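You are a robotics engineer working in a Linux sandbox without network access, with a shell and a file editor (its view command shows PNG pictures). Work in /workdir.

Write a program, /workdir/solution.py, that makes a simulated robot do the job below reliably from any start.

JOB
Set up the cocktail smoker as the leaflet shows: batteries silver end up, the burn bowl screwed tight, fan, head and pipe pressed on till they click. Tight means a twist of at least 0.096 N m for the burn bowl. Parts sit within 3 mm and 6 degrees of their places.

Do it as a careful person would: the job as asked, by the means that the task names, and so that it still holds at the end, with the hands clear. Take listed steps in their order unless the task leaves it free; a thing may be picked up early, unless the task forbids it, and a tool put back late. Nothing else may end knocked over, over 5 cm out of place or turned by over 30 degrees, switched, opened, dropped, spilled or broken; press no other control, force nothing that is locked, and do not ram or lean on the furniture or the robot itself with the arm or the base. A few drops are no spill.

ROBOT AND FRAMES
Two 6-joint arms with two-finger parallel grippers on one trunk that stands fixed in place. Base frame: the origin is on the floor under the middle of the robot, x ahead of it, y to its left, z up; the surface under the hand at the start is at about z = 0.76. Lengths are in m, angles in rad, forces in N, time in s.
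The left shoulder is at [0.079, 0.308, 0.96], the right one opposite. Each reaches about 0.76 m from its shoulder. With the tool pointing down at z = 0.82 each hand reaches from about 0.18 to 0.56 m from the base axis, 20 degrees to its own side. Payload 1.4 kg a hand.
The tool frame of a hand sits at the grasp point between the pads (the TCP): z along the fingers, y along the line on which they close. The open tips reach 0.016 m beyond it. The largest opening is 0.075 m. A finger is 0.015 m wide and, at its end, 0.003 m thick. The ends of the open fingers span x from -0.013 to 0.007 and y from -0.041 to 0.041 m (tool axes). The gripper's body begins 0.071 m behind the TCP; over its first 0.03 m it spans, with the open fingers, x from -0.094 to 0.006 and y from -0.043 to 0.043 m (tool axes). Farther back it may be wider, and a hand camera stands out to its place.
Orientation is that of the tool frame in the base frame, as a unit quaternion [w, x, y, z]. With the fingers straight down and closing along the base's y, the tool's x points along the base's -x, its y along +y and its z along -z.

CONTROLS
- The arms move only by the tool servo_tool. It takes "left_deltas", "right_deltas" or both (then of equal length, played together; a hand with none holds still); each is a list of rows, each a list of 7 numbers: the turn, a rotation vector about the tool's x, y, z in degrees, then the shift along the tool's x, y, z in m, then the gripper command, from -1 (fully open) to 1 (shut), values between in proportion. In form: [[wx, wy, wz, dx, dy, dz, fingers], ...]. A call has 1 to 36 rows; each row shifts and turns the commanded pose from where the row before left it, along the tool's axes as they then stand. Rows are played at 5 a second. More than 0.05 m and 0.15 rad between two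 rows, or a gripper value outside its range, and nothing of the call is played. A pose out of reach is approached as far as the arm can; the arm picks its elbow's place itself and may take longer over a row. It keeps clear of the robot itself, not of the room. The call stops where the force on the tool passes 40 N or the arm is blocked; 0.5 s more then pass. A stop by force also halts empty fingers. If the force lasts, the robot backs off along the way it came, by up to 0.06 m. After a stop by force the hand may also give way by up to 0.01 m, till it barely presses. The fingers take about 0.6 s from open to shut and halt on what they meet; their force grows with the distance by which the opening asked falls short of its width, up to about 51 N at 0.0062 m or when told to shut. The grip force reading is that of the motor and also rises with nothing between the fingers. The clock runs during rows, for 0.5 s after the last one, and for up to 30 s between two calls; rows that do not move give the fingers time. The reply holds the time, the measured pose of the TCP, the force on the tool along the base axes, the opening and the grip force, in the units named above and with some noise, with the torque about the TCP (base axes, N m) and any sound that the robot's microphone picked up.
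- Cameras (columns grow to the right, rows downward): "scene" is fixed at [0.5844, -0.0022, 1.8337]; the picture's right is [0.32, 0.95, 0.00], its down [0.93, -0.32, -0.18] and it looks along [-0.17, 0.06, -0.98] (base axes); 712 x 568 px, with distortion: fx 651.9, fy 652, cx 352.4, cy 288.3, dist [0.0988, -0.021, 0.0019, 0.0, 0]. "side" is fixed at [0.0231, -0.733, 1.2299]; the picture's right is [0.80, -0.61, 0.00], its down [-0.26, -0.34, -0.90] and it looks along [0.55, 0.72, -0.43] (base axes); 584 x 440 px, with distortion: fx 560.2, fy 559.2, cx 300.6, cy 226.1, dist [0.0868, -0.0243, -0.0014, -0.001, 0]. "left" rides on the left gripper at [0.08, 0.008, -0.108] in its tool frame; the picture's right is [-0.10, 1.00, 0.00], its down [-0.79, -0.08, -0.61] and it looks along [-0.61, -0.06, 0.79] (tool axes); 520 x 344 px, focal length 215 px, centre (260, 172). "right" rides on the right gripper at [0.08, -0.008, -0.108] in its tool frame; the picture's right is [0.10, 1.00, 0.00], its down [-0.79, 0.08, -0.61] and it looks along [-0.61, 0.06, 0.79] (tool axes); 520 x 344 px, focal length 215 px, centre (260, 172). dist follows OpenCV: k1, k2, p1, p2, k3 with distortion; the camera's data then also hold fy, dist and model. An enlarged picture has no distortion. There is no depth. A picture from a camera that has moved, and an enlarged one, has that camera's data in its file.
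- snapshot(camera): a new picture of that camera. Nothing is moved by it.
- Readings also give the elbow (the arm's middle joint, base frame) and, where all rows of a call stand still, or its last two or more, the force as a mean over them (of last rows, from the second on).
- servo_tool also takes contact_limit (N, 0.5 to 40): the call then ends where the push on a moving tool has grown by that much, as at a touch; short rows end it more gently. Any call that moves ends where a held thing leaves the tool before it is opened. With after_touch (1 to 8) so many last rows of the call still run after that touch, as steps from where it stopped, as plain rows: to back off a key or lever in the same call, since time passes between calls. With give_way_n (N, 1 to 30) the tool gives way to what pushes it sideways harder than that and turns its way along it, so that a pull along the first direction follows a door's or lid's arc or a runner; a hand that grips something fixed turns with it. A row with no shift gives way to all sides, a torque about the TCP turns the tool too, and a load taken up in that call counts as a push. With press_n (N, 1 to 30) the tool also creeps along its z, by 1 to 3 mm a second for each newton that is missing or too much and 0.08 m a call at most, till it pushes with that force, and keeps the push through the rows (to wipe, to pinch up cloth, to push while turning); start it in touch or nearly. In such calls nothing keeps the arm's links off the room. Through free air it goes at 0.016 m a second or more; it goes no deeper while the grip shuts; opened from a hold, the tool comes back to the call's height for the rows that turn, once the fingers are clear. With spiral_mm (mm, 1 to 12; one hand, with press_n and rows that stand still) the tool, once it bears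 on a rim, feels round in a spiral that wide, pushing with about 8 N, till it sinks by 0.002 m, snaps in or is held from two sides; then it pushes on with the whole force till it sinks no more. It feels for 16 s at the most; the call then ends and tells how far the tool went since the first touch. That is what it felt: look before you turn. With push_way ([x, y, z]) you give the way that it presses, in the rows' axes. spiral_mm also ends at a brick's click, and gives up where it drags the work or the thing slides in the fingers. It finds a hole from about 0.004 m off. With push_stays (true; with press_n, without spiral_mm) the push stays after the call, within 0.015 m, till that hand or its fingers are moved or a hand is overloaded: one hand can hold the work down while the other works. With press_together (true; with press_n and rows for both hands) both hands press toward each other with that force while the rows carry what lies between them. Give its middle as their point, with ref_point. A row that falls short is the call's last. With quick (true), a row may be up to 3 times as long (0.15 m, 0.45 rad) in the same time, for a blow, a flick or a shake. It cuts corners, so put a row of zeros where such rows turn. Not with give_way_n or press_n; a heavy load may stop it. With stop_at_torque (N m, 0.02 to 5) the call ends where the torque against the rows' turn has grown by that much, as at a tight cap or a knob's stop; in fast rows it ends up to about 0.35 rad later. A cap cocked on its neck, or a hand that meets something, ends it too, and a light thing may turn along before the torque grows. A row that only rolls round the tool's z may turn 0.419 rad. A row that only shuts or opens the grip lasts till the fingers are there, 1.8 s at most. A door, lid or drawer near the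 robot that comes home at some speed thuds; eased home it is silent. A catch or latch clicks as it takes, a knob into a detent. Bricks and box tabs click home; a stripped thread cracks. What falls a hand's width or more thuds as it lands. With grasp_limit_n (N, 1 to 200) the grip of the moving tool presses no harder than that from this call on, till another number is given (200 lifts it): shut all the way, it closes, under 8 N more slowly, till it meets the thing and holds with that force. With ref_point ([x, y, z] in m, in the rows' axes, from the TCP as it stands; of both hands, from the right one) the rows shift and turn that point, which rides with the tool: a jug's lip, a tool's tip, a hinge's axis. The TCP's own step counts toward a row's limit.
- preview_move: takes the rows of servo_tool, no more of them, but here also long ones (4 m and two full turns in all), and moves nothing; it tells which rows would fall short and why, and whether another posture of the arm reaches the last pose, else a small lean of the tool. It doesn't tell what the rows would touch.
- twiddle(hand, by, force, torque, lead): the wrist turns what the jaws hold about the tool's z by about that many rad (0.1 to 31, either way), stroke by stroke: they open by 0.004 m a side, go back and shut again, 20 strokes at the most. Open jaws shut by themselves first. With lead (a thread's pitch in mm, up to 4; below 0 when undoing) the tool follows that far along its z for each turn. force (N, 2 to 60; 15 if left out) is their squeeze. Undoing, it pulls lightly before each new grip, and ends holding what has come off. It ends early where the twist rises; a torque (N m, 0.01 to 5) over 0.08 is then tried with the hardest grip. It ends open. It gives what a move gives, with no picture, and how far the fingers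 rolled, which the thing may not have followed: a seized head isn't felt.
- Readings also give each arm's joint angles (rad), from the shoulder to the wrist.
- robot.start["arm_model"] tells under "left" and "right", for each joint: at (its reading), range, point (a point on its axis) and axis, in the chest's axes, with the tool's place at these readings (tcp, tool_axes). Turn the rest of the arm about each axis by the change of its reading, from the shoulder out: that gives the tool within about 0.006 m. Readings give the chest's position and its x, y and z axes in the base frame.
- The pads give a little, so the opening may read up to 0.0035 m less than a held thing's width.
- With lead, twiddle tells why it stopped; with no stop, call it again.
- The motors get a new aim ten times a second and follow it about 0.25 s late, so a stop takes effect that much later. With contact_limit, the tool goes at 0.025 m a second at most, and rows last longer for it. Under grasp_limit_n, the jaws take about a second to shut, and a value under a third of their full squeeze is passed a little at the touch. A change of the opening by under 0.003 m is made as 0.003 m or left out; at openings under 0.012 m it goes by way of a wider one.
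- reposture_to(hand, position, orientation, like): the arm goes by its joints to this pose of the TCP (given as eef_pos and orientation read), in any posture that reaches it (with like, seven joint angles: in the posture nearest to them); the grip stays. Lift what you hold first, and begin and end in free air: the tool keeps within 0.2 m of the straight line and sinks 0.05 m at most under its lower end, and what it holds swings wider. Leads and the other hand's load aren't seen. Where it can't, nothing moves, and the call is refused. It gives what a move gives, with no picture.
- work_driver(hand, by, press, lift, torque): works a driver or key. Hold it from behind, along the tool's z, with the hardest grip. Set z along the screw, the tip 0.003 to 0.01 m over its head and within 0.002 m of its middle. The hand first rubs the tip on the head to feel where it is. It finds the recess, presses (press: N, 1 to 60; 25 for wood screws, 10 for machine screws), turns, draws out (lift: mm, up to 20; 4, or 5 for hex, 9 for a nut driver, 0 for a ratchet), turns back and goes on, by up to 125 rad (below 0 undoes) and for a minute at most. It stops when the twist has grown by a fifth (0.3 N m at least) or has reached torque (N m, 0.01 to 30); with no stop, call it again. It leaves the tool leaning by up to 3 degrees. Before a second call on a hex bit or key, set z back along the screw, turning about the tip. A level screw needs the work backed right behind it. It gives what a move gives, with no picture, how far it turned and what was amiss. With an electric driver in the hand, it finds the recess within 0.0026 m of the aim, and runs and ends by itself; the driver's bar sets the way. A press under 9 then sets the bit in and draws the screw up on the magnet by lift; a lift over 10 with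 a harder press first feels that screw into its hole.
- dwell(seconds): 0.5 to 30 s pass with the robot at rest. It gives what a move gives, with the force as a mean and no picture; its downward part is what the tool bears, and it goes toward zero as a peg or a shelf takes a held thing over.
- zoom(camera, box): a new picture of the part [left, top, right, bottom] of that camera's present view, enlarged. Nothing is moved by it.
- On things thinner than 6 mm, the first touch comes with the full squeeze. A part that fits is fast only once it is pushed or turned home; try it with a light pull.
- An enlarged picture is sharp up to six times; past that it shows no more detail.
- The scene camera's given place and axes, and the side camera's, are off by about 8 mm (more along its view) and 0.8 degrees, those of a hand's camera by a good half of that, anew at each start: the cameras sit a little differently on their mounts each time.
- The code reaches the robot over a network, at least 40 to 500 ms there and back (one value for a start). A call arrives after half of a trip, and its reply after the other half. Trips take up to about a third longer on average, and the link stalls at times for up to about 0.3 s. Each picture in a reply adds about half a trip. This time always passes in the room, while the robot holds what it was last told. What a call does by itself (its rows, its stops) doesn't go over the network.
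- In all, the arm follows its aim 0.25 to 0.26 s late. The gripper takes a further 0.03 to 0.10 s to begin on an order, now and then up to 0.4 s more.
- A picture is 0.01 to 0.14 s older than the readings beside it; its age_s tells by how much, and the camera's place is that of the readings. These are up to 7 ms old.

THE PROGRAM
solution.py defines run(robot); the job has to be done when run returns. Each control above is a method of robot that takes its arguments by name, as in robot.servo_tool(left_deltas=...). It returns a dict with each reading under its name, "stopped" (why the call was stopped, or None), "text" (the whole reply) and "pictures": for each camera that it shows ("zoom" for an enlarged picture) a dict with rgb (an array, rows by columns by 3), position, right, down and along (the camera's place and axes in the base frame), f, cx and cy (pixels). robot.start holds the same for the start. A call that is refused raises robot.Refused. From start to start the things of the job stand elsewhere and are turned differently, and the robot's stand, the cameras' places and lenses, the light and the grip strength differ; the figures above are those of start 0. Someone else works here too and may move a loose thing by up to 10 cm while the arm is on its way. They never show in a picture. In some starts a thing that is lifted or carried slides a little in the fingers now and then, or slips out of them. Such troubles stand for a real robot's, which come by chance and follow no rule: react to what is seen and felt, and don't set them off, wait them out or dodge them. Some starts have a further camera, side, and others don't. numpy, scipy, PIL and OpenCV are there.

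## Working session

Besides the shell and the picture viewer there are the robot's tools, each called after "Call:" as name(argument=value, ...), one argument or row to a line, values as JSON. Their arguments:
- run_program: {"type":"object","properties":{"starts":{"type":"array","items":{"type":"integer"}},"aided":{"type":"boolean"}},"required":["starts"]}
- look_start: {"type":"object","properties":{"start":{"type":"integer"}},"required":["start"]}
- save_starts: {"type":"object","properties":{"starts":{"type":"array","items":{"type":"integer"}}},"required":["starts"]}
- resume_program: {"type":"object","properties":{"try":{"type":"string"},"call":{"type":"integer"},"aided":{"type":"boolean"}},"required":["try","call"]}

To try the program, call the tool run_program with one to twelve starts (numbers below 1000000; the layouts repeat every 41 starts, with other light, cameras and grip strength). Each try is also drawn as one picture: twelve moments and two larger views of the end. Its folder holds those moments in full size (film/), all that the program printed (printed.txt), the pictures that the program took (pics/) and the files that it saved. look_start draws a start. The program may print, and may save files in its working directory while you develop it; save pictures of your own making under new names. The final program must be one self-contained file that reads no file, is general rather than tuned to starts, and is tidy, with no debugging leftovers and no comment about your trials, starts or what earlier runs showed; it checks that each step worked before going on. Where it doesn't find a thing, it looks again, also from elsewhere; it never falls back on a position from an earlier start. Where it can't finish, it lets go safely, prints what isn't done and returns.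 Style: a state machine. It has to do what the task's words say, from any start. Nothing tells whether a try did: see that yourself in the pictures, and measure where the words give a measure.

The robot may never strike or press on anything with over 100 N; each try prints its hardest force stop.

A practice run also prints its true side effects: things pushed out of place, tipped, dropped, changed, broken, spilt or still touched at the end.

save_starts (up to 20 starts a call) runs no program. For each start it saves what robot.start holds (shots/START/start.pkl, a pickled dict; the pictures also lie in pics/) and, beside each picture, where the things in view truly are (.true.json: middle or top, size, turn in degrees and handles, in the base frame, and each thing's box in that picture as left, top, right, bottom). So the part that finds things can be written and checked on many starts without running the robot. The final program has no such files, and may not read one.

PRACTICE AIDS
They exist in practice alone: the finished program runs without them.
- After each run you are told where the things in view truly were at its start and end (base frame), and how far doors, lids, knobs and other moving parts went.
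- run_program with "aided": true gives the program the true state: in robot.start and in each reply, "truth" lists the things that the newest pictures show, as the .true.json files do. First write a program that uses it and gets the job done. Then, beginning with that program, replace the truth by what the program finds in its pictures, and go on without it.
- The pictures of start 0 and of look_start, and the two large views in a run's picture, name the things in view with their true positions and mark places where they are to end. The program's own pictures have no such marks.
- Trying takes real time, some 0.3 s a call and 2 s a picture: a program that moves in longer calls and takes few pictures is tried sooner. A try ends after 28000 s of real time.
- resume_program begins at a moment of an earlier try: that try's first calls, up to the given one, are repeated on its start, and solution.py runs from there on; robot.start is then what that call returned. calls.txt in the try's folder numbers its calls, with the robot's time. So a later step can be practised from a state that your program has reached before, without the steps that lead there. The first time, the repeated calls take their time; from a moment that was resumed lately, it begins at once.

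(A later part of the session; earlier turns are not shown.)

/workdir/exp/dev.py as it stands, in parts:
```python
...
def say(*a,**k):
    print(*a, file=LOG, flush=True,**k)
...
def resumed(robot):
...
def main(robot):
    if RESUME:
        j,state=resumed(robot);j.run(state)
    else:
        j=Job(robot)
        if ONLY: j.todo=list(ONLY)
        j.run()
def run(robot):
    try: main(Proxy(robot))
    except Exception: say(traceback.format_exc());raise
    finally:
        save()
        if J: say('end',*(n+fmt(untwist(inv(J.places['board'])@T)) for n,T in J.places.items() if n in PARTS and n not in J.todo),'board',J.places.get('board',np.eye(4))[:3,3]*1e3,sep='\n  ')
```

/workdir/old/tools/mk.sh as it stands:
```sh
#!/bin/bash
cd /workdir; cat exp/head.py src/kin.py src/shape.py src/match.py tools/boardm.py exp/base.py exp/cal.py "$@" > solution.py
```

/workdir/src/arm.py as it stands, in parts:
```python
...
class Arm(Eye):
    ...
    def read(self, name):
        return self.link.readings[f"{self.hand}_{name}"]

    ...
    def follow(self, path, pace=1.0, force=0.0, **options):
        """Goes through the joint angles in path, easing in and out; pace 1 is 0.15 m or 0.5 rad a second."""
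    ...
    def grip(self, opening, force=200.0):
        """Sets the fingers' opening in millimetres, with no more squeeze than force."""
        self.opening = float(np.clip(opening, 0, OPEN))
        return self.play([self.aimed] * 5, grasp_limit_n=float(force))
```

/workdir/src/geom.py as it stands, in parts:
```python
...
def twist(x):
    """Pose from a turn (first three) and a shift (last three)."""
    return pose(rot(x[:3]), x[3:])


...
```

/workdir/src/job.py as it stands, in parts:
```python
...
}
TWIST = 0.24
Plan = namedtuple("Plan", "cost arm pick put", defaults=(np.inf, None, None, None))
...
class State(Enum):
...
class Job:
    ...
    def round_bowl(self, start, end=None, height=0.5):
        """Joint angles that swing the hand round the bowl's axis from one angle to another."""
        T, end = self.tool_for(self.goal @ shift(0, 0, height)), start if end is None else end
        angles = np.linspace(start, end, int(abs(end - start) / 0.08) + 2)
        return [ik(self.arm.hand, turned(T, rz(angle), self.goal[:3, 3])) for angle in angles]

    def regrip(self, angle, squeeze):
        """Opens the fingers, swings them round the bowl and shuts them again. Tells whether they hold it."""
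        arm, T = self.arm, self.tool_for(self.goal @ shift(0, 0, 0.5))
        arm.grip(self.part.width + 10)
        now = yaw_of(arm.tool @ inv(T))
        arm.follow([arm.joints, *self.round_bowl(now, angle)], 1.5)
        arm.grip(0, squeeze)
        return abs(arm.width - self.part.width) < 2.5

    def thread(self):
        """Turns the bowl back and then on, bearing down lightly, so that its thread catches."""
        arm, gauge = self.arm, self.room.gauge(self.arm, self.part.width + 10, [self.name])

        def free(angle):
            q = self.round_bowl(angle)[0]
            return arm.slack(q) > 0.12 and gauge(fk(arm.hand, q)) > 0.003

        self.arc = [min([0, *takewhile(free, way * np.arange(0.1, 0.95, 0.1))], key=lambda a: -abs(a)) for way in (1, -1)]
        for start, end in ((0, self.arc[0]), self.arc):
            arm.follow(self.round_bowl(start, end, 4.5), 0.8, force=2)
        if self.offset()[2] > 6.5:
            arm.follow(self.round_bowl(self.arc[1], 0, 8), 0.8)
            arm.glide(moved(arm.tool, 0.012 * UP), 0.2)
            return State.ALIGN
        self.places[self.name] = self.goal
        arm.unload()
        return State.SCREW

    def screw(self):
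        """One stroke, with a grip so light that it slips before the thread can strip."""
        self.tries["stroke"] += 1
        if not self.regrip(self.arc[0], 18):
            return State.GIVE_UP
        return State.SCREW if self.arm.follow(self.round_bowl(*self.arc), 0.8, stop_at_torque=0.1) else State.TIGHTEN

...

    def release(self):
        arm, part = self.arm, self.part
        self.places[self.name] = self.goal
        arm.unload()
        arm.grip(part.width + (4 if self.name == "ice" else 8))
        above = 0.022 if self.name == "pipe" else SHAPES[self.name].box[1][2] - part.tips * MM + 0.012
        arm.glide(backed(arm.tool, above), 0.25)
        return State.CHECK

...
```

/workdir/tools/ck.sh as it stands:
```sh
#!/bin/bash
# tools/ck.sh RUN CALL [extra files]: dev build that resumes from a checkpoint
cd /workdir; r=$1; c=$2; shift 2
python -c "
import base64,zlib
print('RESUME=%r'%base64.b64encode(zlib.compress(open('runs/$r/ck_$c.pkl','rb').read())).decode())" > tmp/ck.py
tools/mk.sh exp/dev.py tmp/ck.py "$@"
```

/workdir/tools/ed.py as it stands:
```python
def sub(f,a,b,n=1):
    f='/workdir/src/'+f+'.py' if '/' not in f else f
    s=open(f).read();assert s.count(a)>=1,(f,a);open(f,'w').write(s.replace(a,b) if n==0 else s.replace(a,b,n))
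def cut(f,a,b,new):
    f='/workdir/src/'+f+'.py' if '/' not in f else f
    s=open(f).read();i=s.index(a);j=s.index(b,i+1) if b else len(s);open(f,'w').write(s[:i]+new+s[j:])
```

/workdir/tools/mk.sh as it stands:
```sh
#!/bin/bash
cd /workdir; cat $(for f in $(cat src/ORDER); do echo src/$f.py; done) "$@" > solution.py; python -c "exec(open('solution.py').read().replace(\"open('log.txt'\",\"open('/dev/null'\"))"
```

```bash
cd /workdir; grep -E " (thread|screw) " runs/020_start1/trace.txt | cut -c1-220 | head -60
```

```text
158 thread right 15 part [-1.2 0.9 158.9 deg | 3.4 -1.6 3.1 mm] lag [ -3.  12.   6. -10. -10. -27.] way [-1  1 -1  1 -1 -1] sag [-0. -6. -8. -3.  0. -4.] F [-7.7, -1.8, -1.1] M [0.0, -0.18, -0.24] w 26.4
159 thread right 26 part [-0.5 -0.2 57.7 deg | -0.7 -3.1 2.3 mm] lag [ -0.  24. -22.  12.  -2.   9.] way [ 1  1 -1  1  1  1] sag [-0. -6. -8. -3.  0. -4.] F [-3.3, -2.5, -1.3] M [-0.08, -0.05, 0.03] w 26.4
165 screw right 5 part  lag [ 1. 12. -6.  5.  0. 10.] way [ 1  1 -1  1  1  1] sag [-1. -2. -8.  6. -1. -1.] F [-1.5, 0.1, -1.0] M [0.0, -0.01, 0.02] w 37.4
166 screw right 16 part  lag [ -4.  13. -15.  10.  -1.  -4.] way [-1  1 -1  1 -1 -1] sag [-1. -2. -8.  6. -1. -1.] F [-4.2, -1.6, -1.4] M [0.0, -0.03, -0.02] w 37.4
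167 screw right 5 part  lag [-2.  0. -6. -3.  4. -2.] way [-1  1 -1  1 -1 -1] sag [-1. -2. -8.  6. -1. -1.] F [-3.4, -1.6, 0.1] M [0.02, -0.05, -0.06] w 26.5
168 screw right 26 part  lag [  3.   2. -11.   6.   4.  10.] way [ 1  1 -1  1  1  1] sag [-1. -2. -8.  6. -1. -1.] F [-3.2, -1.7, 0.9] M [0.03, -0.06, 0.04] w 26.5
169 screw right 5 part  lag [  1.   4. -14.   8.  -1.   5.] way [ 1  1 -1  1  1  1] sag [-1. -2. -8.  6. -1. -1.] F [-2.4, -1.4, -0.6] M [0.0, 0.03, 0.04] w 36.6
170 screw right 16 part  lag [ -4.  20. -21.  14. -11.  -7.] way [-1  1 -1  1 -1 -1] sag [-1. -2. -8.  6. -1. -1.] F [-3.3, -0.8, -1.0] M [0.01, -0.05, -0.04] w 36.6
171 screw right 5 part  lag [ -1.   1.   7. -12.   2.  -2.] way [-1  1 -1  1 -1 -1] sag [-1. -2. -8.  6. -1. -1.] F [-3.7, -1.6, 0.0] M [0.05, -0.02, -0.02] w 26.4
172 screw right 26 part  lag [ 2.  3.  1. -4.  1. 12.] way [ 1  1 -1  1  1  1] sag [-1. -2. -8.  6. -1. -1.] F [-0.1, -2.4, -0.4] M [-0.02, 0.05, 0.04] w 26.2
173 screw right 5 part  lag [ 1.  5. -2. -1. -0.  9.] way [ 1  1 -1  1  1  1] sag [-1. -2. -8.  6. -1. -1.] F [-1.9, -0.7, -0.7] M [0.0, -0.03, 0.03] w 37.2
174 screw right 16 part  lag [ -4.  24. -33.  26.  -6.  -7.] way [-1  1 -1  1 -1 -1] sag [-1. -2. -8.  6. -1. -1.] F [-2.4, -0.8, -0.1] M [0.02, -0.02, -0.01] w 37.2
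175 screw right 5 part  lag [ -3.  12. -12.   1.   1.  -5.] way [-1  1 -1  1 -1 -1] sag [-1. -2. -8.  6. -1. -1.] F [-1.4, -0.2, 1.4] M [-0.01, -0.04, -0.01] w 25.5
176 screw right 26 part  lag [ 1.  7. -2.  1. -2. 13.] way [ 1  1 -1  1  1  1] sag [-1. -2. -8.  6. -1. -1.] F [-0.5, -1.7, 0.1] M [-0.03, 0.05, 0.02] w 25.5
177 screw right 5 part  lag [  1.   3.  12. -10.  -3.   6.] way [ 1  1 -1  1  1  1] sag [-1. -2. -8.  6. -1. -1.] F [-2.9, -2.2, -1.3] M [0.0, -0.06, 0.04] w 36.6
178 screw right 16 part  lag [ -3.  23. -25.  16.  -8.  -4.] way [-1  1 -1  1 -1 -1] sag [-1. -2. -8.  6. -1. -1.] F [-3.4, -1.0, -0.5] M [0.0, -0.04, 0.0] w 36.6
179 screw right 5 part  lag [ -3.  22. -25.   9.   2.  -5.] way [-1  1 -1  1 -1 -1] sag [-1. -2. -8.  6. -1. -1.] F [-2.2, -0.8, 0.8] M [-0.02, 0.02, -0.02] w 25.8
180 screw right 26 part  lag [ 4. 10. -2. -1.  4. 10.] way [ 1  1 -1  1  1  1] sag [-1. -2. -8.  6. -1. -1.] F [2.2, 1.3, 3.6] M [-0.05, 0.06, 0.03] w 25.5
181 screw right 5 part  lag [ 4.  8. -8.  2.  4.  3.] way [ 1  1 -1  1  1  1] sag [-1. -2. -8.  6. -1. -1.] F [1.9, 0.4, 0.9] M [-0.01, 0.03, 0.05] w 36.6
182 screw right 16 part  lag [ -5.  20. -21.  16.  -8.  -5.] way [-1  1 -1  1 -1 -1] sag [-1. -2. -8.  6. -1. -1.] F [2.7, 0.5, 0.5] M [-0.05, 0.01, -0.01] w 36.6
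183 screw right 5 part  lag [ -3.  13. -19.   7.   3.  -4.] way [-1  1 -1  1 -1 -1] sag [-1. -2. -8.  6. -1. -1.] F [-2.2, -0.4, -0.4] M [-0.04, -0.03, -0.01] w 26.0
184 screw right 26 part  lag [  4.  16. -24.  19.   5.  15.] way [ 1  1 -1  1  1  1] sag [-1. -2. -8.  6. -1. -1.] F [0.4, -0.8, 0.1] M [-0.04, 0.04, 0.03] w 25.7
185 screw right 5 part  lag [  4.  14. -14.   8.   5.   8.] way [ 1  1 -1  1  1  1] sag [-1. -2. -8.  6. -1. -1.] F [-3.4, -2.3, -0.7] M [0.03, 0.0, 0.03] w 36.7
186 screw right 15 part  lag [ -5.  23. -34.  26.  -6.  -7.] way [-1  1 -1  1 -1 -1] sag [-1. -2. -8.  6. -1. -1.] F [1.6, 0.8, 0.7] M [-0.05, -0.03, -0.05] w 36.7
187 screw right 5 part  lag [ -3.  17. -20.   4.   0.  -6.] way [-1  1 -1  1 -1 -1] sag [-1. -2. -8.  6. -1. -1.] F [-4.0, -1.1, 0.5] M [0.0, -0.01, -0.02] w 26.4
188 screw right 26 part  lag [  4.  14. -15.  10.   5.  10.] way [ 1  1 -1  1  1  1] sag [-1. -2. -8.  6. -1. -1.] F [-0.5, -0.7, -0.2] M [0.0, -0.01, 0.06] w 26.2
189 screw right 5 part  lag [  4.  13. -13.   7.   4.   4.] way [ 1  1 -1  1  1  1] sag [-1. -2. -8.  6. -1. -1.] F [-0.5, -0.9, 0.4] M [0.0, 0.04, 0.01] w 37.1
190 screw right 16 part  lag [ -2.  15. -10.   7.  -5.  -7.] way [-1  1 -1  1 -1 -1] sag [-1. -2. -8.  6. -1. -1.] F [-3.4, -1.6, -1.0] M [0.01, -0.06, 0.02] w 37.1
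191 screw right 5 part  lag [ -3.  19. -24.   5.   3.  -2.] way [-1  1 -1  1 -1 -1] sag [-1. -2. -8.  6. -1. -1.] F [3.0, 0.9, 2.5] M [0.0, 0.06, 0.02] w 26.4
192 screw right 26 part  lag [  2.  12. -12.   5.   1.  13.] way [ 1  1 -1  1  1  1] sag [-1. -2. -8.  6. -1. -1.] F [-2.6, -2.5, -0.2] M [-0.02, -0.04, 0.05] w 26.4
193 screw right 5 part  lag [  2.  11. -10.   3.  -0.   8.] way [ 1  1 -1  1  1  1] sag [-1. -2. -8.  6. -1. -1.] F [-3.2, -0.9, -1.1] M [0.01, -0.03, 0.05] w 37.4
194 screw right 16 part  lag [ -4.  25. -32.  19.  -7.  -7.] way [-1  1 -1  1 -1 -1] sag [-1. -2. -8.  6. -1. -1.] F [-3.8, -2.6, -1.1] M [0.02, -0.05, 0.01] w 37.4
195 screw right 5 part  lag [ -4.  29. -39.  17.  -1.  -9.] way [-1  1 -1  1 -1 -1] sag [-1. -2. -8.  6. -1. -1.] F [-2.8, -0.6, -0.9] M [-0.05, 0.02, 0.01] w 26.5
196 screw right 26 part  lag [  43.  123. -220.  244.  243.  613.] way [0 0 0 0 0 0] sag [-1. -2. -8.  6. -1. -1.] F [-2.7, -0.2, 1.6] M [0.03, 0.01, -0.12] w 26.7
214 screw right 5 part  lag [ 1. -9. -4. 10. 11. 12.] way [ 1 -1  1 -1  1  1] sag [-1. -2. -8.  6. -1. -1.] F [2.4, 0.5, -0.5] M [0.01, -0.01, 0.05] w 37.2
215 screw right 10 part  lag [ -5.  17. -19.  16.  -8.  -3.] way [-1  1 -1  1 -1 -1] sag [-1. -2. -8.  6. -1. -1.] F [-1.1, 0.5, -0.2] M [-0.04, -0.02, -0.05] w 37.2
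216 screw right 5 part  lag [ -3.  -3.   7. -10.   2.   3.] way [-1  1 -1  1 -1 -1] sag [-1. -2. -8.  6. -1. -1.] F [-0.7, 0.1, -0.1] M [0.0, -0.16, -0.04] w 26.7
217 screw right 26 part  lag [ 111.  -89.  168. -138.  730. 1797.] way [0 0 0 0 0 0] sag [-1. -2. -8.  6. -1. -1.] F [-4.9, -2.3, 0.8] M [0.02, -0.09, -0.12] w 26.7
```

```bash
cd /workdir; cut -c1-200 runs/019_start1/log.txt | tail -n +91 | grep -v "grip (35" | head -60; grep -i -E "crack|heard" runs/019_start1/log.txt runs/020_start1/log.txt | head
```

```text
12 12 F [-2.4, -2.6, 0.3] M [-0.01, -0.04, 0.18] lag [-1.  9.  5.  6.  2. 17.] w 25.8 10.1 [-1.83  0.71 -2.55]
truth ([0.55, -0.091, 0.877], 88.0, 1)
  grip (0, 20) 26.5 18.0
   !! right stopped in row 17 (right hand): the held thing left the tool; the commanded pose is now the measured one ['stopped in row 17 (right hand): the held thing left the tool; the commanded pose 
13 20 F [-0.8, 0.4, -0.2] M [0.01, -0.04, 0.0] lag [-1.  3.  7.  2. -1.  0.] w 0.0 39.7 [16.97  3.07  5.26]
truth ([0.549, -0.091, 0.877], 88.0, 1)
  grip (0, 20) 26.5 19.3
   !! right stopped in row 15 (right hand): the held thing left the tool; the commanded pose is now the measured one ['stopped in row 15 (right hand): the held thing left the tool; the commanded pose 
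14 20 F [2.3, 0.4, 0.9] M [-0.04, -0.04, -0.04] lag [-1.  3.  7.  2. -1.  0.] w 0.0 29.9 [12.54  2.6   4.8 ]
truth ([0.549, -0.091, 0.877], 88.0, 1)
  grip (0, 30) 21.9 27.6
   !! right stopped in row 5 (right hand): the held thing left the tool; the commanded pose is now the measured one ['stopped in row 5 (right hand): the held thing left the tool; the commanded pose is
15 30 F [1.5, 1.2, 1.7] M [0.04, -0.03, 0.04] lag [-1.  3.  7.  2. -1.  0.] w 0.0 39.7 [9.9  6.85 4.95]
truth ([0.549, -0.091, 0.876], 89.0, 1)
  grip (0, 30) 25.7 27.8
   !! right stopped in row 5 (right hand): the held thing left the tool; the commanded pose is now the measured one ['stopped in row 5 (right hand): the held thing left the tool; the commanded pose is
16 30 F [1.2, 1.5, 1.2] M [0.02, -0.04, 0.02] lag [-1.  3.  7.  2. -1.  0.] w 0.0 7.4 [10.37  6.93  4.57]
truth ([0.549, -0.091, 0.876], 89.0, 1)
   !! right stopped in row 3 (right hand): the held thing left the tool; the commanded pose is now the measured one ['stopped in row 3 (right hand): the held thing left the tool; the commanded pose is
  grip (0, 40) 0.0 10.3
17 40 F [-2.3, -0.7, 0.8] M [0.0, -0.05, 0.04] lag [-4.  9. 20. 46.  4. -4.] w 0.0 10.5 [9.38 8.46 3.63]
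truth ([0.549, -0.093, 0.876], 88.0, 1)
  grip (0, 51) 0.0 39.2
18 51 F [-2.1, -1.4, 0.7] M [0.05, -0.01, 0.05] lag [-3.  8. 20. 43.  0. -6.] w 0.0 39.4 [9.25 7.66 3.27]
truth ([0.549, -0.094, 0.876], 87.0, 1)
  grip (0, 51) 0.0 39.4
19 51 F [-2.3, -1.6, 0.9] M [0.02, 0.02, 0.05] lag [-5.  6. 25. 35. -0. -4.] w 0.0 39.1 [7.95 7.86 3.14]
truth ([0.549, -0.095, 0.876], 87.0, 1)
end
  first battery[0.0 0.0 -5.6 deg | 242.7 24.0 14.0 mm]
  second battery[0.0 0.0 -5.6 deg | 294.5 18.9 14.0 mm]
  pellet[0.0 0.0 -5.6 deg | 346.2 13.9 14.0 mm]
  pipe[0.0 0.0 174.1 deg | 332.8 185.0 14.0 mm]
  fan[0.0 0.0 108.5 deg | 209.0 -73.3 0.0 mm]
  ice[0.0 0.0 93.0 deg | -190.2 -23.7 3.0 mm]
  dome[0.0 0.0 93.0 deg | -299.4 99.9 0.0 mm]
  glass[0.0 0.0 93.0 deg | -187.0 -142.5 0.0 mm]
  head[0.0 0.0 -0.0 deg | 82.0 -0.0 73.7 mm]
  board
  [557.04   2.64 760.  ]
```

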